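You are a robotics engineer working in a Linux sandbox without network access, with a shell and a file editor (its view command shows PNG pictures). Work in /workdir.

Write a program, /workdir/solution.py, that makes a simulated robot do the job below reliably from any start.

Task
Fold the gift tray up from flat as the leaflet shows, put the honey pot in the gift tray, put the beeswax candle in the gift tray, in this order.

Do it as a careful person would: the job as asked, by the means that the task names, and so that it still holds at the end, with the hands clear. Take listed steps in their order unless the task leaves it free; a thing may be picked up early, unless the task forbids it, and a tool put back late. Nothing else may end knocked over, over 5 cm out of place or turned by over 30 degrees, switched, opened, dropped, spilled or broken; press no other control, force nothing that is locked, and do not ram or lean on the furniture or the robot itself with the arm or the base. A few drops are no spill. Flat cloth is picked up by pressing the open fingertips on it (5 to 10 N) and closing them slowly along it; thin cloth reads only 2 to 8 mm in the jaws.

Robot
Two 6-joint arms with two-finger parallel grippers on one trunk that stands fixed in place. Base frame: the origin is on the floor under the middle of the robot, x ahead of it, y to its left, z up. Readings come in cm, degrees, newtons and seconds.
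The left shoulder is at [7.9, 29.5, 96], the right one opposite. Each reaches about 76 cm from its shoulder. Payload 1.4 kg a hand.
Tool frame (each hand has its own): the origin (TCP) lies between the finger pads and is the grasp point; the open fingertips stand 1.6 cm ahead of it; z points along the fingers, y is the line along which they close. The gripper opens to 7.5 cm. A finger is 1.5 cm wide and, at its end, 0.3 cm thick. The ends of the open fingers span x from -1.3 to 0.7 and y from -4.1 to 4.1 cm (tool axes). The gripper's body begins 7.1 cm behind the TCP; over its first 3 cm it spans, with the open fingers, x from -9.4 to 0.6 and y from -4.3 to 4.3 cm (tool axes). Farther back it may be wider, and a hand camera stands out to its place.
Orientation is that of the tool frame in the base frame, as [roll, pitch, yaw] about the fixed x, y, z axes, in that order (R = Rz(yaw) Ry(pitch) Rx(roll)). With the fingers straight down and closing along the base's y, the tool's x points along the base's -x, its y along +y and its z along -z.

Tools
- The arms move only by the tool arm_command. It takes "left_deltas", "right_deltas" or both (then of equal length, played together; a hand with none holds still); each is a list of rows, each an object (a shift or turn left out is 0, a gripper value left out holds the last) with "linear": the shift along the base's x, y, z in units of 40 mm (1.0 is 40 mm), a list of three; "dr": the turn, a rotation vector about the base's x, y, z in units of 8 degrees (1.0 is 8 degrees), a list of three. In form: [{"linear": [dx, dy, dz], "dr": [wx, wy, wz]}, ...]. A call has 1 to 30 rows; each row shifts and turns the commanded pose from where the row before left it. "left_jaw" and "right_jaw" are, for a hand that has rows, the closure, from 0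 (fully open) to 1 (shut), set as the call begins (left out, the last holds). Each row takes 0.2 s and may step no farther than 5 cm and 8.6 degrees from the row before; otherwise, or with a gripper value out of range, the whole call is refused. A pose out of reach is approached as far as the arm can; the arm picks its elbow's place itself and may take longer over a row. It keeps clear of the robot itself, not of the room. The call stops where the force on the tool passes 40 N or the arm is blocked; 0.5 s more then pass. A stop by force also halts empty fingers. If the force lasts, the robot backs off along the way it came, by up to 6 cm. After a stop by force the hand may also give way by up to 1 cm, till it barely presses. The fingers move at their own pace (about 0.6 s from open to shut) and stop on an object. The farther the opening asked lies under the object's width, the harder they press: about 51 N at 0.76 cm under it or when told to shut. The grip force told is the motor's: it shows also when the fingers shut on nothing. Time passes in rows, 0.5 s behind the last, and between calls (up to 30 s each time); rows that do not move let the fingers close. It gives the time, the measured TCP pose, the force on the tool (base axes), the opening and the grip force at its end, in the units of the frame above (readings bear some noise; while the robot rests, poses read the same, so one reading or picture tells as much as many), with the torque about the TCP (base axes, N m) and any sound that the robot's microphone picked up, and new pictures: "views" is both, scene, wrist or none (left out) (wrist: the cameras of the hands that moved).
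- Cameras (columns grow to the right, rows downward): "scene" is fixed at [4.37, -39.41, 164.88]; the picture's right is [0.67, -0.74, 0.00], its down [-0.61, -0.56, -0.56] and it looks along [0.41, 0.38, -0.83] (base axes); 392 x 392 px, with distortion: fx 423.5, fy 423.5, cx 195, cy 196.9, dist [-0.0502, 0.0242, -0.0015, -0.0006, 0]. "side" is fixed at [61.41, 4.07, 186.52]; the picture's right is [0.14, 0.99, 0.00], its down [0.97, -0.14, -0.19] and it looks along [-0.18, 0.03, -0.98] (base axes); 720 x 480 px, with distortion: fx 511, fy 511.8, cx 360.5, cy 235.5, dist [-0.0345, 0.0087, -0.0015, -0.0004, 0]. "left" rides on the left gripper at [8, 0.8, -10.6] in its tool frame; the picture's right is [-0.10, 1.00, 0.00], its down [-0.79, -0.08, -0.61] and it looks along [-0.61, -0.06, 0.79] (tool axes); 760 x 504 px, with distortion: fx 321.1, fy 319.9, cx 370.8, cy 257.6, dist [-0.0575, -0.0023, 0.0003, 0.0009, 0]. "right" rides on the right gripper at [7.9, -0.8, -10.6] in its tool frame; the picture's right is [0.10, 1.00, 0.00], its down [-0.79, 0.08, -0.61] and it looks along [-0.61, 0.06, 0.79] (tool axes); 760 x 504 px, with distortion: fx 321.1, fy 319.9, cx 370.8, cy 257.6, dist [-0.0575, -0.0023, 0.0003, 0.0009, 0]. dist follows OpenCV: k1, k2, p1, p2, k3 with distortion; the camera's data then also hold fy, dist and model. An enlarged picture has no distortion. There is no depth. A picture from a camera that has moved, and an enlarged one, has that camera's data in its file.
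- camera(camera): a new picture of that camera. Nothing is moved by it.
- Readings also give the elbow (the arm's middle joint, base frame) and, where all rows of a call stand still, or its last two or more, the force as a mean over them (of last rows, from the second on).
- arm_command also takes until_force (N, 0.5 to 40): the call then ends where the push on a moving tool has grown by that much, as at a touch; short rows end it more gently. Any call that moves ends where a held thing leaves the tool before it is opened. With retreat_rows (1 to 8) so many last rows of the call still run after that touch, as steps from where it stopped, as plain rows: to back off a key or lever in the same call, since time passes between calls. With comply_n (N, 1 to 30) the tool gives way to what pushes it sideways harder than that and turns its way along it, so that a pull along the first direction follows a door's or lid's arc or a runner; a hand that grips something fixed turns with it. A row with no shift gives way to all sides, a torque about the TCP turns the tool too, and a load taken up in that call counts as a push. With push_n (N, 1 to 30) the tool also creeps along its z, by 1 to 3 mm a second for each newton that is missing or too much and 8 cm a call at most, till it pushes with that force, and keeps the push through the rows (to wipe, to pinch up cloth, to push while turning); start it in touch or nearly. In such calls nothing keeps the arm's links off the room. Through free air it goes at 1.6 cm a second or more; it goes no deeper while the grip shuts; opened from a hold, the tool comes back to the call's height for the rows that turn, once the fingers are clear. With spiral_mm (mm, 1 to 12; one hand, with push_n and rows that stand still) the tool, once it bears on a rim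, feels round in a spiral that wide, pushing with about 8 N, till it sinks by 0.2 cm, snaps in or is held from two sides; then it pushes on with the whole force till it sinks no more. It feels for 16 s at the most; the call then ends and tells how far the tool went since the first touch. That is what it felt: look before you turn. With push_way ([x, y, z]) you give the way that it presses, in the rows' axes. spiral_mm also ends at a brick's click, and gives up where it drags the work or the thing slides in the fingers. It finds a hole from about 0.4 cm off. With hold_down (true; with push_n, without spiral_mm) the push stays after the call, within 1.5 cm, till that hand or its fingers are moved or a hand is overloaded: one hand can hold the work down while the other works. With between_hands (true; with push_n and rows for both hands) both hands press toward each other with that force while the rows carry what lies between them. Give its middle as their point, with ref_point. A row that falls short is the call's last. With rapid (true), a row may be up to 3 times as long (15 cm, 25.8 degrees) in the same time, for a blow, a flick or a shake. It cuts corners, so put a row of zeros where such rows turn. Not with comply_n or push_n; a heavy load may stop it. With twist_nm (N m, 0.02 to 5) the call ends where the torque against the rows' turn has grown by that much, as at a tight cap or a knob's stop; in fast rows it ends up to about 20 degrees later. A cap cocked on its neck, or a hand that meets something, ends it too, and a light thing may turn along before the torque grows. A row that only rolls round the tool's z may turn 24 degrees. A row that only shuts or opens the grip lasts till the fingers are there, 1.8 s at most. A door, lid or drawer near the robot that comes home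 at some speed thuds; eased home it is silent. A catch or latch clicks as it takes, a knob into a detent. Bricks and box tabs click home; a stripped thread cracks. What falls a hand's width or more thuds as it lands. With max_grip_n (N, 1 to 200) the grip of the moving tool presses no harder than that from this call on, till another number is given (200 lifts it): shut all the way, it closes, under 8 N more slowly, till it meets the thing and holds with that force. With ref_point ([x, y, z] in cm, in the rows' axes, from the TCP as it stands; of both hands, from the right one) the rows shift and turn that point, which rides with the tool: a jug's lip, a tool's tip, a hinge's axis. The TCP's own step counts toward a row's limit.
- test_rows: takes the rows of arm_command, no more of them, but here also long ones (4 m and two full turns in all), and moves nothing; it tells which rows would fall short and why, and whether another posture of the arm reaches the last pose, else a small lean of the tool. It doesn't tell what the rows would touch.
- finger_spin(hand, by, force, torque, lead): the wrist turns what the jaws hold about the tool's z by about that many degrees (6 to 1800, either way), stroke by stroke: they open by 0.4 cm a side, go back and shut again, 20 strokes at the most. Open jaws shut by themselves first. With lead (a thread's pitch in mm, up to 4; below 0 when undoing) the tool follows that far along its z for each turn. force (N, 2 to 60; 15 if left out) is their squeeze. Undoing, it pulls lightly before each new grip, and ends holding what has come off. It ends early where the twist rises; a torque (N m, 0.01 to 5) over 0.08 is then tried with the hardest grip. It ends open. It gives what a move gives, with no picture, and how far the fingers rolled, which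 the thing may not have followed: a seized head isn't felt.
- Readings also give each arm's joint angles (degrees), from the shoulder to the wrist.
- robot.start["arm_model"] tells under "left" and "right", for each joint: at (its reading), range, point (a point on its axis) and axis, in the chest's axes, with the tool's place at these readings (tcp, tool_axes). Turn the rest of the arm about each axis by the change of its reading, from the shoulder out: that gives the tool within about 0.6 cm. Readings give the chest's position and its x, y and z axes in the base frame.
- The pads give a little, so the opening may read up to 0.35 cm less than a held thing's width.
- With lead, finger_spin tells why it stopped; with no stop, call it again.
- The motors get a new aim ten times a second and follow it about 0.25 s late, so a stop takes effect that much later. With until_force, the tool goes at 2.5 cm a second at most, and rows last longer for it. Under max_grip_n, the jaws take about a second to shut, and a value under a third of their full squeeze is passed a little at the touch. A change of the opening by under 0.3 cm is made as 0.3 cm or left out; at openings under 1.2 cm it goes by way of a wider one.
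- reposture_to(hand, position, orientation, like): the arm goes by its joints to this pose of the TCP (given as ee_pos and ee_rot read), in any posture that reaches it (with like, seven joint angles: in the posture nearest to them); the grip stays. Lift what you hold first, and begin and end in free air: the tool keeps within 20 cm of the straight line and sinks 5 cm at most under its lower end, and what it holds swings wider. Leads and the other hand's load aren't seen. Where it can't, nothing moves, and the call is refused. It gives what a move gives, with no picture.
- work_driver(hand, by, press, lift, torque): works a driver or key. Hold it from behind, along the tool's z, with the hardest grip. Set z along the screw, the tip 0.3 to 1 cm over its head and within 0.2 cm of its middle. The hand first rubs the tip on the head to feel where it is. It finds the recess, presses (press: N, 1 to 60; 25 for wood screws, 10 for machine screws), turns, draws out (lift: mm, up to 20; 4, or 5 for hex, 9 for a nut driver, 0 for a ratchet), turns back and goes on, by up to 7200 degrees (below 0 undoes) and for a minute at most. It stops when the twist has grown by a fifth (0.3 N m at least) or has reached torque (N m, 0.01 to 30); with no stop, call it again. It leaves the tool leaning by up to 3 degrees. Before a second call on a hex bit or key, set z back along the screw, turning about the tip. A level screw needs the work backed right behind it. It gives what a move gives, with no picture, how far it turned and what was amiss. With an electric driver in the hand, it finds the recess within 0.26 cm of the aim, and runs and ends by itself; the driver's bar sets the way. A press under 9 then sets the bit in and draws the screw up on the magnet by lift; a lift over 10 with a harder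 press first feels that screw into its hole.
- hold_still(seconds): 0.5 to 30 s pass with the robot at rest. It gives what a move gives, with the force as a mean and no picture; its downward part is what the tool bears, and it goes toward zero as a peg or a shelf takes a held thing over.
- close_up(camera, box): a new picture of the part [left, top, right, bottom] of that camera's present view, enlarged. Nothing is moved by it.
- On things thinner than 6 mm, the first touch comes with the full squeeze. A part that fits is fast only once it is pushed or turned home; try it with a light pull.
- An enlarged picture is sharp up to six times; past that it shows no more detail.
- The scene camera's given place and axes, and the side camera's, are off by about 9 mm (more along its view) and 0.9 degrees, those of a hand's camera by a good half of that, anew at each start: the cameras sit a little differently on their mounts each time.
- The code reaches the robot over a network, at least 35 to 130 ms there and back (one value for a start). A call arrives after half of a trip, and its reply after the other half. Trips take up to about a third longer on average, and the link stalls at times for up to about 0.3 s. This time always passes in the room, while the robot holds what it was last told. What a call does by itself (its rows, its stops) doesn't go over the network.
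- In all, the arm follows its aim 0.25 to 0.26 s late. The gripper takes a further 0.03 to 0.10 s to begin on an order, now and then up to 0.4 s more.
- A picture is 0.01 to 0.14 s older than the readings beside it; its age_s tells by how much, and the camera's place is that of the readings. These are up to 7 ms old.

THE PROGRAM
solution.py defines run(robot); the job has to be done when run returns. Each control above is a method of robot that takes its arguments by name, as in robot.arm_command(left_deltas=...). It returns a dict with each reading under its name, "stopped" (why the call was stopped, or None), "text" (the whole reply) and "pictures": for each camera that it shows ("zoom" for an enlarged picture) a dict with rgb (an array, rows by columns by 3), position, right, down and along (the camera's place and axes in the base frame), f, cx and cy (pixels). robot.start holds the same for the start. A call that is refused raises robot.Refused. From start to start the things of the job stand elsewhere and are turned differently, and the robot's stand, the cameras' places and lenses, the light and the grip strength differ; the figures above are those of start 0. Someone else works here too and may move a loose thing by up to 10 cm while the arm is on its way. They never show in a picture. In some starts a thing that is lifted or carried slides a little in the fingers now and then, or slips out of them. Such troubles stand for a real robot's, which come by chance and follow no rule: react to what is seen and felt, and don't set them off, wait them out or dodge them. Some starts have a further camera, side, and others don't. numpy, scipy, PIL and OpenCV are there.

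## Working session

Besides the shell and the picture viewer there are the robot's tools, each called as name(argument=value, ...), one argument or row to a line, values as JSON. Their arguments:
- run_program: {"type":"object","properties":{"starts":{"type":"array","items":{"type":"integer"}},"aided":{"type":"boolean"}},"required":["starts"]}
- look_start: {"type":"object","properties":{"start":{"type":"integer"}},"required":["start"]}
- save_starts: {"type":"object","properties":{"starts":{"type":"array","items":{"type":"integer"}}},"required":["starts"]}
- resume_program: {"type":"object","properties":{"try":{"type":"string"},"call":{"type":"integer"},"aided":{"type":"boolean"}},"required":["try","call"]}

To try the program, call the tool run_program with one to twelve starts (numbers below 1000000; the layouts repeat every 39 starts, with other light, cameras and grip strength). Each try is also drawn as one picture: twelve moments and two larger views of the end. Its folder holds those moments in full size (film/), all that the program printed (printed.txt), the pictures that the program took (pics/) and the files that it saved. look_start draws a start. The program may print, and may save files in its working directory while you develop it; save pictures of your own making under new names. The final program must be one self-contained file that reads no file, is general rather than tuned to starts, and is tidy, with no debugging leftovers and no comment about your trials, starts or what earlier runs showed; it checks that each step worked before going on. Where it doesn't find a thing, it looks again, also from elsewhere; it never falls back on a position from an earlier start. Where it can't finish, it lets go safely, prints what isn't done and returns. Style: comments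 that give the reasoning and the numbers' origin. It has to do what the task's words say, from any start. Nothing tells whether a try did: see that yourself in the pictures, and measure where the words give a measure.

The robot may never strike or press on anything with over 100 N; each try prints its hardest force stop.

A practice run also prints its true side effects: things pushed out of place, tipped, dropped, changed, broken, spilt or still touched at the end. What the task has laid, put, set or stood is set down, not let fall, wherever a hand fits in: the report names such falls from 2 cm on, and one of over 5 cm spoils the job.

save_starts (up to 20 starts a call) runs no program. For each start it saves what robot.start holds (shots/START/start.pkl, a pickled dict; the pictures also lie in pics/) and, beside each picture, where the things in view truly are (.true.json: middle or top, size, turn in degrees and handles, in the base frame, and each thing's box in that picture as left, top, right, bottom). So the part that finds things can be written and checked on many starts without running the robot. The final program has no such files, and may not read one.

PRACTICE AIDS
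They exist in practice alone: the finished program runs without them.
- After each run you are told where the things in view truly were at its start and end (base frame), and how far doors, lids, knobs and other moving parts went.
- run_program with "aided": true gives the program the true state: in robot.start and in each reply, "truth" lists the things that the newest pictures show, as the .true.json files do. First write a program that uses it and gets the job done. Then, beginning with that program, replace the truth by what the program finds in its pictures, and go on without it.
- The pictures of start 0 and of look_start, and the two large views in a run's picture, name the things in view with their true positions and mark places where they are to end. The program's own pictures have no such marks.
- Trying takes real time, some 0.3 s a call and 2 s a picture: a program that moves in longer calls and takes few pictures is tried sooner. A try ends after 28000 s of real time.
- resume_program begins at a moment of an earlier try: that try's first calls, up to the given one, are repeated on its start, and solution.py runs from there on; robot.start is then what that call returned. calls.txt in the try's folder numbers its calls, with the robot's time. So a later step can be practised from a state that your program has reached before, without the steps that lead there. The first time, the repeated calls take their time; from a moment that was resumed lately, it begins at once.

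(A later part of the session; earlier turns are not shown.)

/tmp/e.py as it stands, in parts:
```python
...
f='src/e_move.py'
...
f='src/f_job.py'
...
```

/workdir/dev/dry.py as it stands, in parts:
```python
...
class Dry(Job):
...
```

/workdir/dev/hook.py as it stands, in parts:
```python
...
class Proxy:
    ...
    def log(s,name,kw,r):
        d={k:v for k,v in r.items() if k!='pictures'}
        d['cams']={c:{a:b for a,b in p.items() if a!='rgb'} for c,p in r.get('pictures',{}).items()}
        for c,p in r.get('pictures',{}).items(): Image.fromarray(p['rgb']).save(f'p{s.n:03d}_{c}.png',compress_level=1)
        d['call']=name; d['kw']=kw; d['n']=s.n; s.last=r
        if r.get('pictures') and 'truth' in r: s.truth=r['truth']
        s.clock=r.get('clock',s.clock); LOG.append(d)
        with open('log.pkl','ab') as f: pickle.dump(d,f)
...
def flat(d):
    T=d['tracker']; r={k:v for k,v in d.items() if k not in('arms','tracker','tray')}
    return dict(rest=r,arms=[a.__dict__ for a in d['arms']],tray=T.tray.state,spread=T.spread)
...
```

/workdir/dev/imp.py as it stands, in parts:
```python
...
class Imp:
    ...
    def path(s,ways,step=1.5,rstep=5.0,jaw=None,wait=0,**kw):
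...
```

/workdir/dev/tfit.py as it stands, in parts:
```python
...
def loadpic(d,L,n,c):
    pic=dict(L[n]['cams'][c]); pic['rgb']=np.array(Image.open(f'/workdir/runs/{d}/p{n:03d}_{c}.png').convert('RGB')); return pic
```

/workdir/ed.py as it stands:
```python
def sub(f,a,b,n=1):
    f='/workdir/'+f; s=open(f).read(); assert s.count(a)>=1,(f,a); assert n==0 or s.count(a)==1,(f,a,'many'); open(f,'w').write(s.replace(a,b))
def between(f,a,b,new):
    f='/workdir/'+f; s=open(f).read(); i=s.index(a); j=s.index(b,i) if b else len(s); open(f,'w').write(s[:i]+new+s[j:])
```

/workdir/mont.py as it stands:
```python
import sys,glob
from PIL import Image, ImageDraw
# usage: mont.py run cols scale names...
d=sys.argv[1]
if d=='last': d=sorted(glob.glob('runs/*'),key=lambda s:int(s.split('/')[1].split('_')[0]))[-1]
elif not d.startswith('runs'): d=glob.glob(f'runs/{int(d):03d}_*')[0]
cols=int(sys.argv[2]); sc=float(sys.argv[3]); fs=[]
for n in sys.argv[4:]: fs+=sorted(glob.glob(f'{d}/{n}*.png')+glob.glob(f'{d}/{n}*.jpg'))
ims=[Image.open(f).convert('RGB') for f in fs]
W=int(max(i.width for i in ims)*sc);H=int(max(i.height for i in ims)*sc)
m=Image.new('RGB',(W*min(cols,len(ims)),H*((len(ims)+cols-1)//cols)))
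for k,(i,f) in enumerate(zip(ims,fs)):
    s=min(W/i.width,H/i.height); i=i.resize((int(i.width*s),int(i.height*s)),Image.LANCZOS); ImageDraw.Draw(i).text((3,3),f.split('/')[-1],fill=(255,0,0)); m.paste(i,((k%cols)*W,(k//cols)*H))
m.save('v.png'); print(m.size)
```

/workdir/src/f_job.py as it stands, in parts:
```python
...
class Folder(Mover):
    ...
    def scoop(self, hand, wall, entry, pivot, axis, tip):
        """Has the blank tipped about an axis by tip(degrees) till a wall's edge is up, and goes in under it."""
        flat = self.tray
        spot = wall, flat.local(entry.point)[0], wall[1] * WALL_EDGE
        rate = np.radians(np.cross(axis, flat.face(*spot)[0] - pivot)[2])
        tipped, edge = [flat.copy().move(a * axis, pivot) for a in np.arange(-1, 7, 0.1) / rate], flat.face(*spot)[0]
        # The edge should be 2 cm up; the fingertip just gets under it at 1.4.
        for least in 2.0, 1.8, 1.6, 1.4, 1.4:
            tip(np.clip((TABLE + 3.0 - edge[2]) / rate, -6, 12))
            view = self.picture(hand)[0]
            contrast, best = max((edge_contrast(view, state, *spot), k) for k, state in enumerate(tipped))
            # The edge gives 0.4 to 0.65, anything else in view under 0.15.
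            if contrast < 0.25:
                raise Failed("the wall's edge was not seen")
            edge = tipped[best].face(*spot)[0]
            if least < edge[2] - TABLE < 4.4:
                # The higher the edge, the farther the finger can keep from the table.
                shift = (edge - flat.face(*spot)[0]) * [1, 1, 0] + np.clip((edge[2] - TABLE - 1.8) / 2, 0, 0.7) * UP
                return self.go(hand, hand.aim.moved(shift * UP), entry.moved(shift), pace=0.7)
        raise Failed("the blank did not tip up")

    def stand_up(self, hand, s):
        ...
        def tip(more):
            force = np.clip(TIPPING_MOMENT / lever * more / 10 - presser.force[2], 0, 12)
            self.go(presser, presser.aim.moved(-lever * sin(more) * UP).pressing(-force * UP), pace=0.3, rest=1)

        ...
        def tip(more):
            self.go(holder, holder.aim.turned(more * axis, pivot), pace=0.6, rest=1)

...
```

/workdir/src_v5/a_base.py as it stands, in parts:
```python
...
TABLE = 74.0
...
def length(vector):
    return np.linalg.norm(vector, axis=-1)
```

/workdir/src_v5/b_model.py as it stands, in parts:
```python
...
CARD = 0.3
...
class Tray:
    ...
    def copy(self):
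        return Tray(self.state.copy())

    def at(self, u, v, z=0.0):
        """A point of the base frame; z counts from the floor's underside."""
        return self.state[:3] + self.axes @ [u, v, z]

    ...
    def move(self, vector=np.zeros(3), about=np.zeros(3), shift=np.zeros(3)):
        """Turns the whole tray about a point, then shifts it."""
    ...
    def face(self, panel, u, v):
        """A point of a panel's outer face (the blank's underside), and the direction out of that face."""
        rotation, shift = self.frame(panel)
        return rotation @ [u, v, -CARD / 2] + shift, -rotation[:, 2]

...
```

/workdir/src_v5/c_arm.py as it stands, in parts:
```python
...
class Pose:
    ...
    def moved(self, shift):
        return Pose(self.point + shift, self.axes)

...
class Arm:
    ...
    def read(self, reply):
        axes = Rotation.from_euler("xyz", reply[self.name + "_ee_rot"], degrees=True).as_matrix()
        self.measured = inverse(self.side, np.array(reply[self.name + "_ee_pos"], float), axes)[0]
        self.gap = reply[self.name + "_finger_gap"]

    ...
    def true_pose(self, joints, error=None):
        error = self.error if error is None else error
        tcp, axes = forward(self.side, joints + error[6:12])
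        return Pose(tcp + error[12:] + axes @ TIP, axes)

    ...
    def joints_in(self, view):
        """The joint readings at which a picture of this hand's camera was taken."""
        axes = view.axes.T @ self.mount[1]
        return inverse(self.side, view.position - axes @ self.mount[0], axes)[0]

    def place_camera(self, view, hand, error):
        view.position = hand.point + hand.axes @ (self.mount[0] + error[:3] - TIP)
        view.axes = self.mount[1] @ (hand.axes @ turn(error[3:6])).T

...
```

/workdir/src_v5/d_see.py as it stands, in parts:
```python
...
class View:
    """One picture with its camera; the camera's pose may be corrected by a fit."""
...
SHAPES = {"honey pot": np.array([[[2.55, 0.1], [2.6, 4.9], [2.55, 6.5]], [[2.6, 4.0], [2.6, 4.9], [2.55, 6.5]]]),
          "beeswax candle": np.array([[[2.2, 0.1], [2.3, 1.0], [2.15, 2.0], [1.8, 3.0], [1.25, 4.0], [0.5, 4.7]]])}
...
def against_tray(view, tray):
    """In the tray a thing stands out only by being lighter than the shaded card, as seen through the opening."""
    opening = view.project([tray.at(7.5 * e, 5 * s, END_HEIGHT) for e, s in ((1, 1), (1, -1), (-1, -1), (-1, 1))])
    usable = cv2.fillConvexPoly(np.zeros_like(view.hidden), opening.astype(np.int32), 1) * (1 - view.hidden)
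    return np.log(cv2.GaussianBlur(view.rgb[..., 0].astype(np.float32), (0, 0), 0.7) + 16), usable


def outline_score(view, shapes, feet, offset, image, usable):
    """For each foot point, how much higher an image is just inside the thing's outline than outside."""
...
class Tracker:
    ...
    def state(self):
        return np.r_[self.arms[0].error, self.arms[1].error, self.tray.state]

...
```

```bash
cd /workdir && sed -n '/=== step 4 /,/=== step 7 /p' runs/064_start41/out.txt | grep -v "^[0-9]* fit" | cut -c1-170 | uniq -c -w 40; ./sum.sh 062 35 | head -8
```

```text
      1 === step 4 call 64 t83
      1 >>> first_wall []
      3    test right (row 6: the arm would meet the robot's body; short by 3.0 cm and 1.0 d
      1    test right (row 5: the arm would meet the robot's body; short by 2.4 cm and 1.0 d
      1    test right (row 6: the arm would meet the robot's body; short by 1.9 cm and 1.0 d
      5    test right (row 5: the arm would meet the robot's body; short by 0.9 cm and 0.0 d
      1    test right (row 6: the arm would meet the robot's body; short by 1.2 cm and 0.0 d
      1    choose seesaw the blank 768 best 2.2 took 1.9 [('wall', 1), 1.5] l cam-178 tilt22 way-88 r cam167 tilt32 way86
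      1 77 t91 first_wall:1375 l 36.1,11.5,6.1 off -0.2,0.1,-0.2 1° gap 5.52
      1 77 t91 first_wall:1375 r 18.5,-3.1,3.6 off -0.6,-0.4,-0.1 1° gap 0.0
      1 80 t95 first_wall:1378 l 36.1,11.5,3.1 off -0.2,0.1,-0.1 1° gap 5.52
      1 80 t95 first_wall:1378 r 15.0,-3.1,0.6 off 0.0,-0.2,0.2 0° gap 0.0
      1 81 t96 tip:1382 r 15.0,-3.1,0.3 off -0.1,-0.2,0.0 0° gap 0.0 F [ 0.  0. -2.]
      1    !! 83 ["right hand out of reach, approached as far as the arm can=row 1 (row 1: the arm would meet the robot's body; short by 0.4 cm and 0.0 degrees)"]
      1 83 t97 tip:1382 r 14.9,-3.3,0.4 off 0.0,0.0,0.0 0° gap 0.0
      1 FAILED a move ended early (right hand out of reach, approached as far as the arm can) first_wall:1384 scoop:1321 tip:1382
      1 84 t99 back_off:1825 l 36.1,11.5,3.1 off -0.1,-0.0,0.3 1° gap 7.49
      1 86 t104 back_off:1833 l 35.9,26.0,14.0 off 0.3,-0.0,0.0 1° gap 7.5
      1    test right (row 2: the arm would meet the robot's body; short by 5.1 cm and 0.0 d
      1    test right (row 1: the arm would meet the robot's body; short by 4.0 cm and 1.0 d
      1 90 t110 back_off:1833 r 17.7,-26.0,14.0 off -0.3,0.1,-0.0 1° gap 0.0
      1 93 t115 review:1189 l 30.0,14.2,20.6 off 0.2,-0.2,0.2 0° gap 7.5
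      1 93 t115 review:1189 r 30.0,-14.0,20.6 off 0.1,0.1,-0.2 0° gap 0.0
      1    notice h [44.5 45.4] T[45.4, 44.2, 77.2] b [ 41.2 -25.2] T[41.1, -25.5, 76.7] 0.0s
      1 <<< (30.4,-0.2,-0.0) y1.1 E0/0/1/0 O0/0/1/2/-1/-1 | T (30.7,-0.6,0.1) y0.0 O0/0/0/0/-1/0 edge 17.2
      1 === step 5 call 95 t115
      1 >>> first_wall []
      3    test right (row 6: the arm would meet the robot's body; short by 3.2 cm and 1.0 d
      1    test right (row 8: the arm would meet the robot's body; short by 2.0 cm and 1.0 d
      2    test right (row 6: the arm would meet the robot's body; short by 1.0 cm and 0.0 d
      1    test right (row 4: the arm would meet the robot's body; short by 2.5 cm and 0.0 d
      1    choose seesaw the blank 768 best 2.2 took 1.9 [('wall', 1), 1.5] l cam-179 tilt22 way-89 r cam167 tilt32 way86
      1 104 t122 first_wall:1375 l 35.6,11.2,6.1 off -0.4,0.1,-0.5 1° gap 5.5
      1 104 t122 first_wall:1375 r 18.5,-3.0,3.6 off -0.5,-0.3,-0.2 1° gap 0.0
      1 107 t125 first_wall:1378 l 35.6,11.2,3.1 off -0.3,0.1,-0.3 1° gap 5.5
      1 107 t125 first_wall:1378 r 15.0,-3.0,0.6 off 0.2,-0.2,0.2 1° gap 0.0
      1 108 t127 tip:1382 r 15.0,-3.0,0.3 off 0.1,-0.1,0.1 0° gap 0.0 F [ 0.  0. -2.]
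      1    !! 110 ["right hand out of reach, approached as far as the arm can=row 1 (row 1: the arm would meet the robot's body; short by 0.4 cm and 0.0 degrees)"]
      1 110 t128 tip:1382 r 14.8,-3.1,0.4 off 0.0,0.0,0.0 0° gap 0.0
      1 FAILED a move ended early (right hand out of reach, approached as far as the arm can) first_wall:1384 scoop:1321 tip:1382
      1 111 t130 back_off:1825 l 35.6,11.2,3.1 off -0.2,-0.2,0.4 2° gap 7.49
      1 113 t134 back_off:1833 l 35.4,26.0,14.0 off 0.2,-0.1,-0.2 1° gap 7.5
      1    test right (row 2: the arm would meet the robot's body; short by 5.0 cm and 0.0 d
      1    test right (row 1: the arm would meet the robot's body; short by 4.0 cm and 2.0 d
      1 117 t141 back_off:1833 r 17.8,-26.0,14.0 off -0.4,0.1,0.0 1° gap 0.0
      1 120 t146 review:1189 l 30.0,14.0,20.6 off 0.0,-0.0,0.4 1° gap 7.5
      1 120 t146 review:1189 r 30.0,-14.2,20.6 off 0.2,-0.2,-0.4 1° gap 0.0
      1    notice h [44.5 45.5] T[45.4, 44.2, 77.2] b [ 41.3 -25.1] T[41.1, -25.5, 76.7] 0.0s
      1 <<< (30.1,-0.3,-0.0) y0.6 E0/0/1/0 O1/0/2/2/-1/-1 | T (30.4,-0.7,0.1) y0.0 E0/0/1/0 O1/0/0/-1/-1/0 edge 17.2
      1 === step 6 call 122 t146
      1 >>> first_wall []
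      1    test right (row 6: the arm would meet the robot's body; short by 3.2 cm and 1.0 d
      1    test right (row 8: the arm would meet the robot's body; short by 2.6 cm and 1.0 d
      4    test right (row 6: the arm would meet the robot's body; short by 1.2 cm and 0.0 d
      1    test right (row 5: the arm would meet the robot's body; short by 1.5 cm and 0.0 d
      1    test right (row 8: the arm would meet the robot's body; short by 3.3 cm and 1.0 d
      3    test right (row 6: the arm would meet the robot's body; short by 1.5 cm and 1.0 d
      1    choose seesaw the blank 768 best 2.2 took 1.9 [('wall', 1), 1.9] l cam-174 tilt27 way-54 r cam167 tilt32 way86
      1 135 t154 first_wall:1375 l 36.2,11.2,6.2 off -0.4,0.1,-0.4 1° gap 5.5
      1 135 t154 first_wall:1375 r 18.1,-5.0,3.6 off -0.6,-0.3,0.1 1° gap 0.0
      1 138 t157 first_wall:1378 l 36.2,11.2,3.2 off -0.2,0.0,-0.2 1° gap 5.5
      1 138 t157 first_wall:1378 r 14.6,-5.0,0.6 off 0.0,-0.3,0.2 1° gap 0.0
      1 139 t158 tip:1382 r 14.6,-5.0,0.3 off 0.0,-0.3,0.2 1° gap 0.0 F [ 0.  0. -2.]
      1 141 t161 scoop:1331 l 36.1,6.7,3.5 off -0.1,0.1,-0.0 0° gap 5.5
      1 142 t164 first_wall:1385 r 18.1,-5.0,3.6 off 0.1,0.0,-0.1 0° gap 0.0
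      1 143 t167 first_wall:1386 r 30.0,-14.3,20.6 off 0.2,-0.3,0.2 1° gap 0.0
      1 144 t168 stand_up:1338 l 36.1,6.7,3.5 off 0.2,-0.1,0.2 1° gap 0.22
      1 146 t170 stand_up:1346 r 30.0,-21.6,30.5 off 0.4,0.2,0.2 2° gap 0.0
      1 147 t174 swing:1270 l 36.2,3.1,3.0 off 0.1,-1.0,0.6 2° gap 0.22
      1 149 t181 swing:1270 l 36.3,5.5,3.0 off 0.2,0.0,0.6 1° gap 0.21
      1 150 t183 let_go:1287 l 36.3,5.5,3.0 off 0.2,-0.1,0.7 1° gap 3.01
      1 151 t184 let_go:1288 l 35.0,7.2,7.0 off 0.1,-0.2,-0.1 0° gap 3.01
      1 152 t187 review:1189 l 30.0,12.9,20.6 off -0.2,0.2,-0.2 1° gap 3.01
      1 152 t187 review:1189 r 30.0,-15.3,20.6 off 0.2,-0.2,-0.2 1° gap 0.0
      1    notice h? [44.5 45.5] T[45.4, 44.2, 77.2] b [ 41.2 -25. ] T[41.1, -25.5, 76.7] 0.0s
      1 <<< (30.2,-1.2,-0.0) y-1.2 W63/1 E3/1/1/-1 O1/0/2/2/-1/-1 | T (30.6,-1.6,0.0) y-2.0 W64/1 E0/0/1/1 O1/0/0/0/-1/0 edge 17.6
      1 === step 7 call 154 t187
## 062_start35
0@0 survey  (47.6,-7.7) y-64.6
1@14 slide  (43.3,0.4) y-21.8
2@28 slide  (37.4,0.3) y-1.6
3@46 first_wall  **the wall's edge was not seen first_wall:1382 scoop:1324**  W1/1 |
4@67 slide  (37.6,0.3) y2.2
5@85 first_wall   W63/1 | W63/1
6@106 second_wall -1  W62/62 | W62/64
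```

```bash
cd /workdir && ls runs/064_start29 | grep -E "^p0(4[89]|5|6[0-5])"; python3 mont.py runs/064_start29 2 0.8 p049 p050 p053 p055; sed -n '/=== step 3 /,/=== step 4 /p' runs/062_start35/out.txt | cut -c1-200
```

```text
p049_left.png
p050_right.png
p053_left.png
p055_left.png
p064_left.png
p065_right.png
(1216, 806)
=== step 3 call 46 t57
>>> first_wall []
   choose seesaw the blank 768 best 2.2 took 2.2 [('wall', 1), 2.6] l cam-176 tilt27 way-56 r cam167 tilt31 way86
48 t64 first_wall:1373 l 43.9,11.6,6.2 off -0.4,0.1,-0.5 1° gap 5.51
48 t64 first_wall:1373 r 28.2,-1.9,3.5 off -0.6,-0.0,-0.2 1° gap 0.0
50 fit25 l ok 111/142 m4 (37.4,0.3,-0.0) y-1.4 E1/0/1/0 O0/0/1/1/-1/0
50 fit26 r ok 110/129 m17 (37.3,0.4,0.0) y-1.5 E1/1/1/0 O0/0/1/3/-2/-2
51 t67 first_wall:1376 l 43.9,11.6,3.2 off -0.1,0.2,-0.1 1° gap 5.51
51 t67 first_wall:1376 r 24.7,-1.9,0.5 off -0.0,-0.2,-0.1 1° gap 0.0
52 t69 tip:1380 r 24.7,-1.9,0.0 off -0.1,-0.2,-0.0 0° gap 0.0 F [ 0.  0. -1.]
54 t70 tip:1380 r 24.7,-1.9,0.3 off -0.2,-0.4,-0.1 1° gap 0.0 F [ 0.  0. -1.]
56 t71 tip:1380 r 24.7,-1.9,-0.0 off -0.2,-0.3,0.1 1° gap 0.0 F [ 0.  0. -2.]
FAILED the wall's edge was not seen first_wall:1382 scoop:1324
58 t74 back_off:1822 l 43.9,11.6,3.2 off -0.0,-0.0,0.2 0° gap 7.48
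60 t78 back_off:1830 l 43.2,26.0,14.0 off 0.0,0.3,-0.3 1° gap 7.51
62 t84 back_off:1830 r 25.3,-26.0,14.0 off 0.1,0.2,-0.1 1° gap 0.0
65 t88 review:1187 l 36.3,14.5,20.6 off -0.3,-0.2,-0.1 1° gap 7.51
65 t88 review:1187 r 36.3,-13.8,20.6 off -0.1,-0.1,-0.2 1° gap 0.0
67 fit27 l BAD 39/181 m21 (37.3,0.4,0.0) y-1.5 E1/1/1/0 O0/0/1/3/-2/-2 | T (35.0,3.5,0.1) y15.0 O0/0/0/-2/0/0
67 fit28 r ok 160/186 m31 (35.8,2.8,-0.0) y13.6 W1/1 E1/1/1/-1 O0/0/0/3/-2/-2
67 fit29 l ok 166/188 m4 (35.5,2.8,0.0) y14.0 W1/1 E0/1/1/0 O0/0/1/3/-2/-2
   notice h? [55.6 28.8] T[55.1, 28.8, 77.2] b [ 54.6 -32.7] T[54.1, -31.2, 76.7] 0.0s
<<< (35.5,2.8,0.0) y14.0 W1/1 E0/1/1/0 O0/0/1/3/-2/-2 | T (35.0,3.5,0.1) y15.0 O0/0/0/-2/0/0 edge 28.5
=== step 4 call 67 t88
```

View /workdir/v.png

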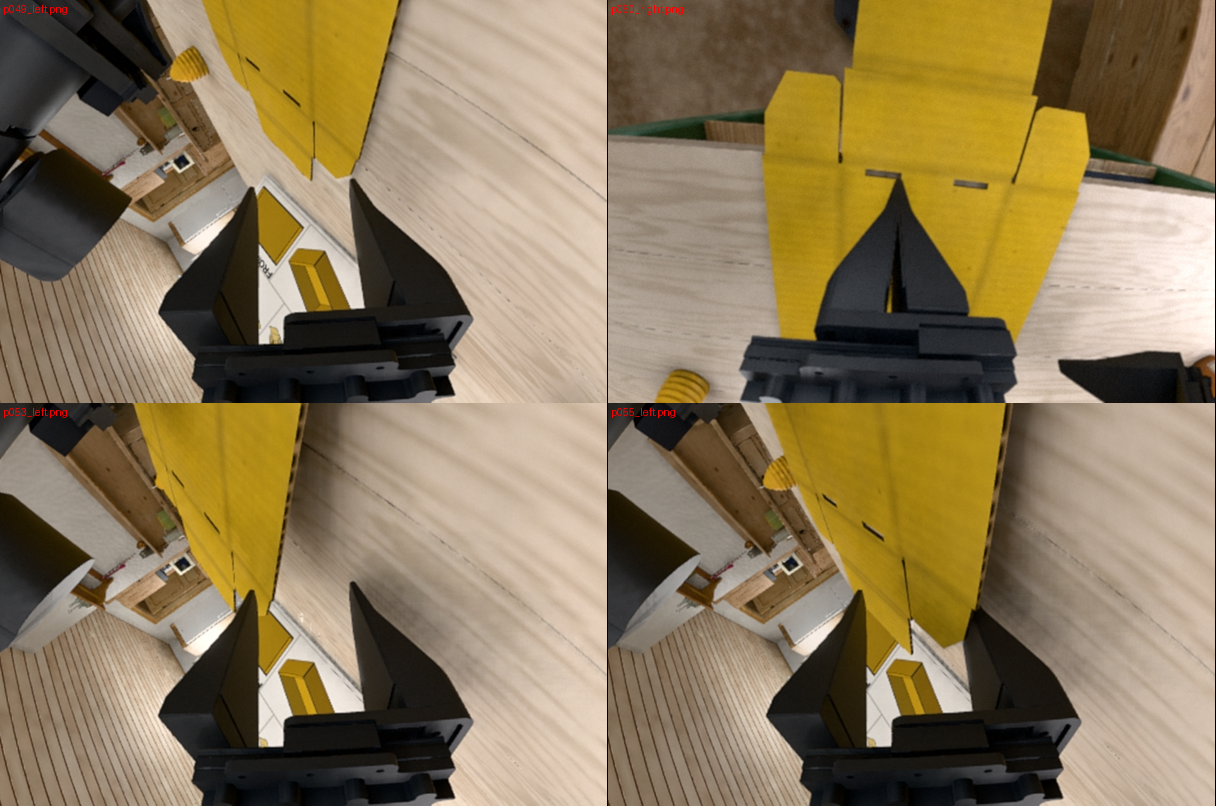

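```bash
cd /workdir && for d in runs/06[2-4]_*; do python3 - $d <<'E'
import sys,re
o=[];on=False
for l in open(sys.argv[1]+'/out.txt'):
    if l.startswith('>>>'):
        if o: print(sys.argv[1][5:],*o)
        o=[]; on='first_wall' in l
    if not on: continue
    if 'choose' in l: o.append('L'+l.split('), ')[1].split(']')[0])
    if ' tip:' in l:
        p=l.split(); o.append('z'+p[4].split(',')[2]+'('+p[6].split(',')[2]+')'+(re.sub(r'.*F \[.*?(-?\d+)\.\]',r'\1',l.strip()) if 'F [' in l else ''))
    if ' scoop:' in l: o.append('in z'+l.split()[4].split(',')[2])
    if 'FAILED' in l: o.append('FAIL '+l[7:30])
    if ' fit' in l and ' l' in l and '| T' in l and 'stand_up' in prev: o.append('T'+l.split('| T')[1][:34].strip())
    prev=l
E
done
```

```text
062_start16 L1.5 z0.3(-0.0)-2 in z3.9 T(31.5,-1.5,1.1) l8,0 y4.0 W25/6 E
062_start2 L1.5 z0.4(-0.1)-2 in z3.8 T(31.5,-1.6,0.7) l6,0 y2.0 W28/5 E
062_start22 L2.6 z0.0(0.0)-1 in z3.9 T(32.2,-1.3,1.0) l7,0 y-5.0 W28/6
062_start27 L2.6 z-0.0(0.0)-2 in z3.8 T(32.8,-1.3,1.0) l7,0 y2.0 W28/6 E
062_start30 L2.6 z0.0(-0.1)-2 z0.3(-0.2)-1 z0.5(-0.2) in z3.6 T(37.8,-2.5,1.0) l6,0 y-1.0 W27/5
062_start32 L2.6 z-0.0(-0.1)-2 in z3.3 T(32.2,-1.2,0.6) l5,0 y0.0 W29/5 E
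062_start36 L2.6 z0.0(0.1)-1 z0.3(-0.1)-1 z0.6(-0.1) in z3.6 T(32.4,-1.1,0.9) l6,0 y-2.0 W27/5
064_start13 L2.6 z-0.0(-0.1)-2 in z3.9 T(36.9,0.5,1.0) l6,0 y-1.0 W29/4 E
064_start28 L2.6 z-0.0(0.1)-2 in z3.5 T(42.0,2.0,0.7) l4,0 y0.0 W30/4 E0
064_start38 L2.6 z0.0(0.0)-2 in z3.9 T(37.3,-1.5,0.9) l6,0 y-1.0 W29/4
064_start55 L1.5 z0.3(0.1)-2 in z3.7 T(30.6,-0.7,1.3) l9,0 y3.0 W25/6 E
064_start6 L2.6 z0.0(0.0)-2 in z3.9 T(42.0,-1.6,1.1) l8,0 y-1.0 W26/6
064_start61 L2.6 z0.0(-0.2)-1 z0.3(-0.3)-1 z0.6(-0.2) in z3.5 T(31.4,-3.0,1.4) l7,0 y-11.0 W4/1 FAIL a move ended early (sto
064_start61 L2.6 z-0.0(-0.0)-2 in z3.8 T(32.1,1.1,1.0) l6,0 y1.0 W5/27 E2Traceback (most recent call last):
  File "<stdin>", line 11, in <module>
IndexError: list index out of range
Traceback (most recent call last):
  File "<stdin>", line 11, in <module>
IndexError: list index out of range
Traceback (most recent call last):
  File "<stdin>", line 10, in <module>
IndexError: list index out of range
```

```bash
cd /workdir && python3 - <<'E'
exec(open('/workdir/ed.py').read())
sub('src/f_job.py','''        tipped, edge = [flat.copy().move(a * axis, pivot) for a in np.arange(-1, 7, 0.1) / rate], flat.face(*spot)[0]
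        # The edge should be 2 cm up; the fingertip just gets under it at 1.4.
        for least in 2.0, 1.8, 1.6, 1.4, 1.4:
            tip(np.clip((TABLE + 3.0 - edge[2]) / rate, -6, 12))
            view''','''        tipped = [flat.copy().move(a * axis, pivot) for a in np.arange(-1, 7, 0.1) / rate]
        # The edge should be 2 cm up; the fingertip just gets under it at 1.4.
        for least in 2.0, 2.0, 1.8, 1.6, 1.4, 1.4:
            view''')
sub('src/f_job.py','''entry.moved(shift), pace=0.7)
''','''entry.moved(shift), pace=0.7)
            tip(np.clip((TABLE + 2.8 - edge[2]) / rate, -6, 12))
''')
E
sed -n '/=== step 18 /,/=== step 20 /p' runs/064_start61/out.txt | cut -c1-190 | grep -v "insist"
```

```text
=== step 18 call 330 t580
>>> roll_end [1]
   test right (row 7: the arm would meet the robot's body; short by 1.5 cm and 3.0 d
   choose roll an end 972 best 0.9 took 0.6 [] l cam178 tilt0 way0 r cam129 tilt35 way0
333 t587 pin:1502 l 38.3,20.1,11.0 off -0.2,0.1,-0.3 0° gap 0.0
333 t587 pin:1502 r 38.2,-5.2,8.2 off -0.6,-0.1,-0.7 1° gap 0.0
335 fit185 l ok 183/229 m4 (37.7,0.2,0.0) y88.6 W89/89 E90/90/89/87 O32/2/2/31/1/2
335 fit186 r ok 127/150 m4 (37.8,0.2,0.0) y88.6 W89/89 E90/90/89/87 O33/2/2/31/2/2
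336 t589 press:898 r 38.2,-5.1,1.5 off -0.5,0.1,-0.4 1° gap 0.0
337 t593 press:903 r 38.7,-5.2,0.7 off -0.2,-0.1,-0.4 1° gap 0.0 F [  0.   0. -11.]
338 fit187 l ok 160/193 m1 (37.7,0.3,0.0) y88.6 W89/89 E89/90/89/87 O33/2/2/31/2/2
   !! 352 ['stopped=stopped in row 1 (right hand): the force on the tool passed its limit at 40 N (the readings are from after the stop); the commanded pose is now the measured one']
352 t615 seat_tabs:1661 l 37.8,8.6,0.5 off 0.0,0.0,0.0 0° gap 0.83 58N
FAILED a move ended early (stopped in row 1 (right hand): the force on the tool passed its limit at 40 N (the readings are from after the stop); the commanded pose is now the measured one) r
353 t617 back_off:1825 l 37.8,8.6,0.5 off -0.0,-0.0,-0.0 0° gap 2.85
355 t622 back_off:1833 r 37.1,-26.0,14.0 off -0.1,-0.7,-0.2 2° gap 0.0
357 t628 back_off:1833 l 37.9,26.0,14.0 off 0.1,-0.1,-0.0 1° gap 2.85
360 t632 review:1189 l 36.8,14.5,20.6 off -0.1,-0.0,-0.2 1° gap 2.85
360 t632 review:1189 r 36.8,-13.8,20.6 off -0.1,-0.2,-0.4 1° gap 0.0
362 fit188 l ok 155/185 m2 (37.9,0.1,-0.0) y88.5 W88/88 E89/90/89/89 O58/41/68/31/2/3 | T (36.6,0.1,0.0) y88.0 W89/89 E90/90/90/89 O90/78/100/32/1/1
362 fit189 r ok 156/220 m3 (37.8,0.2,0.0) y88.4 W88/88 E89/90/89/89 O61/41/68/31/2/2
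362 fit190 l ok 161/182 m1 (37.9,0.1,-0.0) y88.6 W88/87 E89/90/89/90 O89/70/110/31/2/2
362 fit191 r ok 153/183 m3 (37.8,0.2,0.0) y88.5 W88/88 E89/90/89/89 O90/70/110/31/1/2
362 fit192 l ok 150/225 m1 (37.9,0.1,-0.0) y88.5 W88/88 E89/90/89/89 O55/30/5/31/2/3
362 fit193 r ok 152/254 m3 (37.8,0.2,0.0) y88.4 W88/88 E89/90/89/88 O58/30/5/31/2/2
362 fit194 l ok 147/228 m1 (37.9,0.2,-0.0) y88.5 W88/88 E89/90/89/89 O25/42/68/31/2/2
362 fit195 r ok 154/246 m5 (37.8,0.2,0.0) y88.5 W88/88 E89/90/89/88 O28/51/76/31/2/2
362 fit196 l ok 148/254 m1 (37.9,0.2,-0.0) y88.5 W88/88 E89/90/89/89 O33/2/2/31/2/2
362 fit197 r ok 151/254 m3 (37.8,0.2,0.0) y88.4 W88/88 E89/90/89/88 O33/2/2/31/1/2
   notice h [45.1 33.6] T[43.9, 33.1, 77.2] b [ 46.7 -28.8] T[45.3, -28.9, 76.7] 0.0s
<<< (37.8,0.2,0.0) y88.5 W88/88 E89/90/89/89 O90/70/110/31/1/2 | T (36.6,0.1,0.0) y88.0 W89/89 E90/90/90/89 O90/78/100/32/1/1 edge 24.1
=== step 19 call 362 t632
>>> roll_end [1]
   choose roll an end 970 best 0.5 took 0.5 [] l cam179 tilt0 way0 r cam129 tilt35 way0
364 t639 pin:1502 l 38.0,7.6,10.0 off -0.1,-0.0,-0.2 0° gap 6.54
364 t639 pin:1502 r 38.2,-5.1,8.2 off -0.5,-0.3,-0.4 1° gap 0.0
366 fit198 l ok 130/163 m2 (37.8,0.1,0.0) y88.5 W88/88 E89/91/89/89 O90/70/110/31/2/2
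366 fit199 r ok 120/136 m4 (37.8,0.2,0.0) y88.6 W89/87 E89/91/89/89 O90/70/110/31/2/2
367 t641 press:898 r 38.3,-5.1,1.5 off -0.4,-0.2,-0.5 1° gap 0.0
368 t645 press:903 r 38.7,-4.9,0.7 off -0.4,-0.2,-0.4 1° gap 0.0 F [  0.   0. -11.]
369 fit200 l ok 103/122 m1 (37.8,0.1,0.0) y88.5 W89/87 E89/91/89/89 O90/70/110/31/2/2 | T (36.7,0.2,0.0) y88.0 W89/89 E90/90/90/89 O90/80/99/32/1/1
   !! 371 ['heard=click, click']
381 t661 seat_tabs:1661 l 38.1,8.6,0.9 off 0.5,0.2,-0.2 1° gap 0.83 60N
382 t662 seat_tabs:1662 l 38.1,8.6,0.9 off 0.5,0.2,-0.2 1° gap 0.83 61N
383 t664 seat_tabs:1666 l 38.1,8.6,0.9 off 0.5,0.2,-0.2 1° gap 0.91 10N
384 t667 seat_tabs:1667 l 38.1,8.6,0.4 off 0.4,0.3,-0.2 1° gap 0.93 6N F [  0.   0. -11.]
385 t668 seat_tabs:1668 l 38.5,8.9,0.2 off 0.1,-0.0,0.1 0° gap 0.93 6N
386 t670 seat_tabs:1672 l 38.5,8.9,0.2 off -0.0,0.3,0.2 1° gap 3.02
387 t672 seat_tabs:1673 l 38.1,8.6,7.9 off 0.1,0.1,-0.4 0° gap 3.02
388 t674 unpin:1512 r 38.4,-5.1,7.9 off 0.3,0.3,0.1 1° gap 0.0
389 t677 roll_end:1653 r 36.9,-14.0,20.6 off -0.2,-0.2,-0.3 1° gap 0.0
390 t679 level_top:1681 l 38.1,8.1,8.1 off -0.2,0.0,0.2 1° gap 0.0
391 t680 press:898 l 38.1,8.1,6.4 off -0.0,-0.0,-0.1 0° gap 0.0
392 t685 press:903 l 38.1,8.1,5.6 off -0.0,-0.1,-0.2 0° gap 0.0 F [  0.   0. -17.]
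393 t687 level_top:1683 l 38.1,8.1,8.6 off -0.0,0.1,-0.5 1° gap 0.0
394 t690 review:1189 l 36.9,14.2,20.6 off 0.1,0.2,-0.5 1° gap 0.0
394 t690 review:1189 r 36.9,-14.0,20.6 off -0.1,-0.2,-0.2 1° gap 0.0
396 fit201 l ok 160/182 m5 (38.0,0.3,0.0) y88.8 W88/88 E89/91/89/90 O90/90/90/30/2/2 | T (36.7,0.1,0.0) y88.0 W89/89 E90/90/90/89 O90/94/86/31/1/1
396 fit202 r ok 152/176 m5 (37.9,0.2,0.0) y88.4 W88/88 E89/90/89/89 O90/90/90/31/2/2
396 fit203 l ok 153/184 m6 (38.0,0.3,0.0) y88.7 W88/88 E89/91/89/90 O58/42/68/30/2/2
396 fit204 r ok 156/226 m4 (37.9,0.2,0.0) y88.3 W88/88 E89/90/89/89 O59/42/68/31/2/2
396 fit205 l ok 160/182 m5 (38.0,0.3,0.0) y88.8 W88/88 E89/91/89/90 O90/70/110/30/2/2
396 fit206 r ok 152/180 m5 (37.9,0.2,0.0) y88.4 W88/88 E89/90/89/89 O90/70/110/31/2/2
396 fit207 l ok 152/203 m8 (38.0,0.3,0.0) y88.7 W88/88 E89/91/89/90 O64/30/5/30/2/2
396 fit208 r ok 150/251 m4 (37.9,0.2,0.0) y88.4 W88/88 E89/90/89/89 O64/30/5/31/2/2
396 fit209 l ok 144/228 m5 (38.0,0.4,0.0) y88.7 W88/88 E89/91/89/90 O25/42/68/30/2/2
396 fit210 r ok 152/244 m7 (37.9,0.2,0.0) y88.4 W88/88 E89/90/89/89 O25/51/76/31/2/2
396 fit211 l ok 160/182 m5 (38.0,0.3,0.0) y88.8 W88/88 E89/91/89/90 O90/70/110/30/2/2
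396 fit212 r ok 152/180 m4 (37.9,0.2,0.0) y88.4 W88/88 E89/90/89/89 O90/70/110/31/2/2
   notice h [44.9 33.6] T[43.9, 33.1, 77.2] b [ 46.7 -28.9] T[45.3, -28.9, 76.7] 0.0s
<<< (37.9,0.2,0.0) y88.4 W88/88 E89/90/89/89 O90/90/90/31/2/2 | T (36.7,0.1,0.0) y88.0 W89/89 E90/90/90/89 O90/94/86/31/1/1 edge 24.1
=== step 20 call 396 t690
```

```bash
cd /workdir && ls dev; cat dev/load.py dev/tfit.py; sed -n '/=== step 17 /,$p' runs/064_start13/out.txt | cut -c1-170 | tail -62
```

```text
cam.py
dry.py
e1.py
e10.py
e11.py
e12.py
e13.py
e2.py
e3.py
e4.py
e5.py
e6.py
e7.py
e8.py
e9.py
ears.py
forces.py
hook.py
imp.py
kin.py
lib0.py
load.py
nofold.py
peekall.py
peekins.py
probe.py
probe2.py
refit.py
resurvey.py
t1.py
t2.py
t3.py
tfit.py
truth.py
w_ear.py
why.py
x1.py
x2.py
x3.py
x4.py
# exec this: job_at(run,k) gives a Dry job in the state of a checkpoint
import sys; _a=sys.argv; __n=__name__; __name__='x'; exec(open('/workdir/dev/dry.py').read()); __name__=__n
h=open('/workdir/dev/hook.py').read(); exec(h[h.index('def st(t)'):h.index('def install')])
np.set_printoptions(precision=1,suppress=True,linewidth=200)
def job_at(run,k):
    d=glob.glob(f'/workdir/runs/{run}*')[0]; s=pickle.load(open(f'{d}/state{k}.pkl','rb'))[1]; j=Dry(3,True)
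    for a,x in zip(j.arms,s['arms']): a.__dict__.update(x)
    j.tray.state[:]=s['tray']; j.tracker.spread=s['spread']; j.__dict__.update(s['rest']); print(st(j.tray)); return j
import pickle,sys,glob,copy,time,json
from PIL import Image
for n in sorted(glob.glob('/workdir/src/*.py')): exec(compile(open(n).read(),n,'exec'))
exec(open('/workdir/dev/truth.py').read())
def loadpic(d,L,n,c):
    pic=dict(L[n]['cams'][c]); pic['rgb']=np.array(Image.open(f'/workdir/runs/{d}/p{n:03d}_{c}.png').convert('RGB')); return pic
373 fit184 l BAD 46/153 m4 (35.3,3.8,0.0) y-89.9 W89/89 E89/89/89/89 O90/90/90/25/42/68
373 fit185 r BAD 93/185 m1 (35.3,3.8,0.0) y-89.9 W89/89 E89/89/89/89 O90/90/90/25/42/68
373 fit186 l BAD 81/180 m1 (35.3,3.8,0.0) y-89.9 W89/89 E89/89/89/89 O90/90/90/32/1/2
373 fit187 r BAD 94/186 m1 (35.3,3.8,0.0) y-89.9 W89/89 E89/89/89/89 O90/90/90/32/1/2
   notice h [54.1 49.3] T[54.7, 48.1, 77.2] b [ 48.1 -15. ] T[48.7, -15.1, 76.7] 0.0s
<<< (35.5,3.5,0.0) y-90.2 W89/89 E89/89/89/89 O89/90/90/90/90/90 | T (36.2,3.3,0.0) y-90.0 W89/89 E90/90/90/90 O90/88/92/90/88/91 edge 27.2
=== step 18 call 373 t662
>>> put_in ['honey pot']
   choose put the honey pot in the tray 418 best 2.6 took 2.6 [] l cam80 tilt12 way-100 r cam168 tilt35 way90
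375 t669 begin_alone:1179 l 52.3,49.3,11.6 off -0.5,0.0,-0.2 1° gap 7.51
375 t669 begin_alone:1179 r 34.5,-16.9,29.6 off -0.1,-0.3,-0.6 1° gap 0.0
376 t670 put_in:1765 l 52.3,49.3,11.6 off -0.4,0.1,-0.1 0° gap 7.51
   notice h [53.6 49.2] T[54.7, 48.1, 77.2] b? [ 48.1 -15. ] T[48.7, -15.1, 76.7] 0.0s
378 t671 put_in:1765 l 52.5,49.2,8.2 off -0.1,0.2,0.3 0° gap 7.51
   notice h [53.4 48.9] T[54.7, 48.1, 77.2] b? [ 48.1 -15. ] T[48.7, -15.1, 76.7] 0.0s
380 t673 put_in:1772 l 53.2,48.9,3.8 off -0.4,-0.0,0.0 1° gap 7.51
381 t675 put_in:1773 l 53.5,48.9,2.3 off 0.4,0.4,0.5 1° gap 7.51
382 t677 put_in:1774 l 53.5,48.9,2.3 off 0.5,0.3,0.3 1° gap 5.15 21N
383 t679 carry:1796 l 53.5,48.9,5.3 off -0.5,-0.2,-1.7 2° gap 5.15 21N
384 t684 carry:1797 l 40.3,17.8,5.5 off -0.6,0.2,-0.9 2° gap 5.15 21N
385 fit188 r ok 97/113 m1 (35.4,3.5,0.0) y-90.3 W89/89 E89/89/89/89 O89/90/90/90/90/90
386 t689 carry:1800 l 35.4,7.0,10.9 off -0.4,0.2,-0.6 1° gap 5.15 21N
387 t691 carry:1803 l 35.8,6.7,4.6 off -0.5,0.4,-0.4 1° gap 5.15 21N
388 t692 carry:1804 l 35.8,6.7,3.6 off -0.4,0.3,-0.4 1° gap 5.15 21N
389 t694 set_down:1810 l 35.8,6.7,2.3 off -0.4,0.2,0.6 1° gap 5.15 21N
390 t695 set_down:1812 l 35.5,6.9,2.3 off -0.2,0.1,-0.0 0° gap 6.84
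391 t698 set_down:1813 l 35.5,6.9,10.9 off 0.1,-0.0,-0.4 0° gap 6.84
392 t702 review:1189 l 34.5,17.6,20.6 off -0.0,0.2,-0.4 1° gap 6.84
392 t702 review:1189 r 34.5,-10.6,20.6 off -0.2,-0.3,-0.3 1° gap 0.0
394 fit189 l ok 91/110 m1 (35.6,3.4,0.0) y-89.8 W89/89 E89/89/89/89 O89/90/90/89/90/90
394 fit190 r ok 99/111 m3 (35.5,3.5,0.0) y-90.2 W89/89 E89/89/89/89 O90/90/90/90/90/90
   notice h? [35.49  7.11] T[36.4, 7.6, 77.5] b [ 48.2 -14.8] T[48.7, -15.1, 76.7] 0.0s
<<< (35.5,3.5,0.0) y-90.2 W89/89 E89/89/89/89 O90/90/90/90/90/90 | T (36.2,3.3,0.0) y-90.0 W89/89 E90/90/90/90 O90/88/92/90/88/91 edge 27.3
=== step 19 call 394 t702
>>> put_in ['beeswax candle']
   choose put the beeswax candle in the tray 572 best 1.9 took 1.9 [] r cam-100 tilt12 way80 l cam-166 tilt28 way-80
396 t708 begin_alone:1179 r 47.9,-16.6,10.0 off -0.3,-0.3,-0.3 1° gap 7.51
396 t708 begin_alone:1179 l 34.5,24.0,29.6 off 0.2,-0.0,-0.1 0° gap 6.84
397 t709 put_in:1765 r 47.9,-16.6,10.0 off -0.2,-0.3,-0.3 1° gap 7.51
   notice h? [35.49  7.11] T[36.4, 7.6, 77.5] b [ 47.9 -14.9] T[48.7, -15.1, 76.7] 0.0s
399 t711 put_in:1765 r 47.7,-16.0,6.6 off -0.1,-0.3,-0.1 1° gap 7.51
   notice h? [35.49  7.11] T[36.4, 7.6, 77.5] b [ 47.9 -14.9] T[48.7, -15.1, 76.7] 0.0s
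401 t712 put_in:1772 r 47.9,-15.1,2.2 off -0.2,-0.4,-0.0 1° gap 7.51
402 t714 put_in:1773 r 47.9,-14.8,0.7 off -0.0,-0.3,-0.1 1° gap 7.51
403 t717 put_in:1774 r 47.9,-14.8,0.7 off -0.3,-0.3,-0.4 1° gap 4.39 21N
404 t719 carry:1796 r 47.9,-14.8,3.7 off -0.5,-0.4,-1.2 1° gap 4.39 21N
405 t720 carry:1797 r 44.6,-10.5,3.8 off -0.5,-0.5,-0.9 1° gap 4.39 21N
406 fit191 l ok 92/113 m1 (35.4,3.5,0.0) y-90.2 W89/90 E89/89/89/89 O90/90/90/90/90/90
407 t725 carry:1800 r 35.4,0.1,9.3 off -0.4,-0.5,-1.2 1° gap 4.39 21N
408 t727 carry:1803 r 35.9,0.6,3.0 off -0.4,-0.4,-0.3 1° gap 4.39 20N
409 t728 carry:1804 r 35.9,0.6,2.0 off -0.3,-0.4,-0.3 1° gap 4.39 21N
410 t730 set_down:1810 r 35.9,0.6,0.7 off -0.3,-0.4,0.0 1° gap 4.39 21N
411 t731 set_down:1812 r 35.5,0.2,0.7 off -0.0,-0.0,-0.1 1° gap 6.19
412 t734 set_down:1813 r 35.5,0.2,9.3 off -0.2,-0.2,-0.8 1° gap 6.19
413 t738 review:1189 l 34.5,17.6,20.6 off -0.1,0.2,-0.3 1° gap 6.84
413 t738 review:1189 r 34.5,-10.6,20.6 off -0.2,-0.5,-0.5 1° gap 6.19
415 fit192 l ok 94/110 m1 (35.4,3.2,0.0) y-90.2 W89/89 E89/89/89/89 O90/90/90/89/90/90
415 fit193 r ok 99/112 m2 (35.5,3.4,0.0) y-90.3 W89/89 E89/89/89/89 O90/90/90/90/90/90
   notice h? [35.51  6.93] T[36.4, 7.6, 77.5] b? [35.55 -0.09] T[36.5, 0.2, 77.0] 0.0s
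<<< (35.5,3.4,0.0) y-90.3 W89/89 E89/89/89/89 O90/90/90/90/90/90 | T (36.2,3.3,0.0) y-90.0 W89/89 E90/90/90/90 O90/88/92/90/88/91 edge 27.2
=== step 20 call 415 t738
FINISHED
```

```bash
cd /workdir && cat > dev/e14.py <<'E'
# how well the things in the tray are seen in the last reviews
exec(open('/workdir/dev/load.py').read())
import re,os
def load(d):
    L={};f=open(d+'/log.pkl','rb')
    while True:
        try: r=pickle.load(f); L[r['n']]=r
        except EOFError: return L
for d in sorted(glob.glob('/workdir/runs/06[24]_*')):
    L=load(d); ks=sorted(int(re.findall(r'state(\d+)',f)[0]) for f in glob.glob(d+'/state*.pkl'))
    out=[]
    for k in ks[-3:]:
        n,s=pickle.load(open(f'{d}/state{k}.pkl','rb')); j=Dry(3,False)
        for a,x in zip(j.arms,s['arms']): a.__dict__.update(x)
        j.tray.state[:]=s['tray']; j.__dict__.update(s['rest'])
        views=[]
        for m,arm in zip((n-1,n),j.arms):
            v=View(loadpic(os.path.basename(d),L,m,arm.name)); arm.place_camera(v,arm.true_pose(arm.joints_in(v)),arm.error); views.append(v)
        if k==ks[-1]: final=dict(j.placed)
        out.append((j,views))
    line=[]
    for j,views in out:
        for name in SHAPES:
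            tray=j.tray; feet=np.array([tray.at(u,v,CARD) for u,v in np.mgrid[-5.5:5.6:0.3,-2.7:2.8:0.3].reshape(2,-1).T])
            sc=[outline_score(view,SHAPES[name],feet,0.35,*against_tray(view,tray)) for view in views]
            near=length((feet-tray.at(*final[name]))[:,:2]); m=near<3
            t=sum(sc)/2*m
            line.append('%s%s %.2f(%.2f,%.2f) d%.1f'%(name[0],'+' if name in j.placed else '-',t.max(),(sc[0]*m).max(),(sc[1]*m).max(),near[t.argmax()]))
    print(d[14:],*line,sep=' | ')
E
python3 dev/e14.py; python3 mont.py runs/064_start13 2 0.8 p393 p394 p414 p415
```

```text
062_start16 | h+ 0.24(0.09,0.47) d0.3 | b- 0.09(0.11,0.10) d2.1 | h+ 0.23(0.09,0.41) d0.3 | b- 0.09(0.11,0.09) d2.0 | h+ 0.30(0.12,0.49) d0.3 | b+ 0.20(0.36,0.32) d0.3
062_start2 | h- 0.07(0.12,0.04) d2.8 | b- 0.08(0.08,0.08) d2.4 | h+ 0.26(0.10,0.47) d0.4 | b- 0.09(0.10,0.10) d1.5 | h+ 0.28(0.17,0.41) d0.1 | b+ 0.22(0.35,0.34) d0.5
062_start22 | h- 0.07(0.11,0.05) d2.9 | b- 0.07(0.08,0.08) d2.6 | h+ 0.23(0.09,0.47) d0.3 | b- 0.08(0.09,0.09) d2.5 | h+ 0.26(0.10,0.42) d0.0 | b+ 0.19(0.30,0.32) d0.7
062_start27 | h- 0.07(0.09,0.06) d2.7 | b- 0.07(0.07,0.08) d2.2 | h+ 0.24(0.09,0.46) d0.2 | b- 0.06(0.07,0.09) d2.0 | h+ 0.29(0.11,0.49) d0.2 | b+ 0.19(0.29,0.31) d0.5
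062_start30 | h- 0.07(0.10,0.04) d2.8 | b- 0.07(0.07,0.07) d2.2 | h+ 0.20(0.09,0.39) d0.3 | b- 0.08(0.09,0.09) d2.0 | h+ 0.23(0.11,0.35) d0.3 | b+ 0.19(0.26,0.31) d0.7
062_start32 | h- 0.05(0.10,0.03) d2.9 | b- 0.06(0.08,0.06) d1.7 | h+ 0.20(0.08,0.36) d0.3 | b- 0.08(0.09,0.10) d1.8 | h+ 0.25(0.12,0.38) d0.3 | b+ 0.17(0.34,0.23) d1.3
062_start35 | h- 0.05(0.11,0.02) d2.0 | b- 0.06(0.07,0.06) d2.0 | h+ 0.25(0.09,0.48) d0.7 | b- 0.09(0.10,0.08) d2.4 | h+ 0.25(0.09,0.44) d0.4 | b+ 0.17(0.28,0.28) d0.5
062_start36 | h- 0.06(0.09,0.04) d2.7 | b- 0.06(0.07,0.06) d2.5 | h+ 0.26(0.08,0.51) d0.3 | b- 0.07(0.09,0.08) d2.5 | h+ 0.30(0.11,0.50) d0.3 | b+ 0.17(0.26,0.31) d0.5
064_start13 | h- 0.06(0.11,0.04) d2.4 | b- 0.07(0.08,0.07) d2.5 | h+ 0.17(0.11,0.33) d0.4 | b- 0.09(0.10,0.10) d2.2 | h+ 0.18(0.14,0.31) d0.7 | b+ 0.18(0.27,0.32) d1.3
064_start28 | h- 0.07(0.10,0.04) d2.9 | b- 0.06(0.07,0.07) d1.4 | h+ 0.20(0.09,0.41) d0.2 | b- 0.09(0.10,0.10) d2.7 | h+ 0.25(0.10,0.40) d0.2 | b+ 0.19(0.31,0.36) d0.6
064_start29 | h- 0.09(0.12,0.07) d2.7 | b- 0.07(0.08,0.08) d1.7 | h+ 0.22(0.10,0.41) d0.4 | b- 0.10(0.13,0.10) d1.7 | h+ 0.27(0.13,0.41) d0.4 | b+ 0.20(0.38,0.26) d1.1
064_start38 | h- 0.07(0.11,0.04) d3.0 | b- 0.07(0.07,0.08) d2.4 | h+ 0.25(0.09,0.49) d0.5 | b- 0.09(0.11,0.09) d1.8 | h+ 0.28(0.15,0.46) d0.5 | b+ 0.20(0.34,0.33) d0.5
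064_start41 | h- 0.06(0.10,0.04) d2.7 | b- 0.06(0.07,0.06) d1.5 | h+ 0.24(0.09,0.46) d0.5 | b- 0.06(0.07,0.08) d1.5 | h+ 0.27(0.12,0.46) d0.2 | b+ 0.23(0.27,0.35) d0.5
064_start55 | h- 0.06(0.10,0.04) d3.0 | b- 0.07(0.08,0.07) d2.4 | h+ 0.24(0.09,0.47) d0.3 | b- 0.08(0.09,0.08) d2.7 | h+ 0.27(0.10,0.45) d0.3 | b+ 0.20(0.28,0.34) d0.4
064_start6 | h- 0.06(0.10,0.02) d2.3 | b- 0.06(0.07,0.07) d1.6 | h+ 0.18(0.10,0.35) d0.1 | b- 0.09(0.10,0.10) d2.0 | h+ 0.22(0.10,0.34) d0.4 | b+ 0.18(0.35,0.27) d0.3
064_start61 | h- 0.06(0.11,0.02) d2.6 | b- 0.08(0.09,0.08) d2.3 | h+ 0.20(0.13,0.34) d0.2 | b- 0.08(0.10,0.11) d2.0 | h+ 0.22(0.11,0.36) d0.2 | b+ 0.17(0.35,0.27) d0.4
(1216, 806)
```

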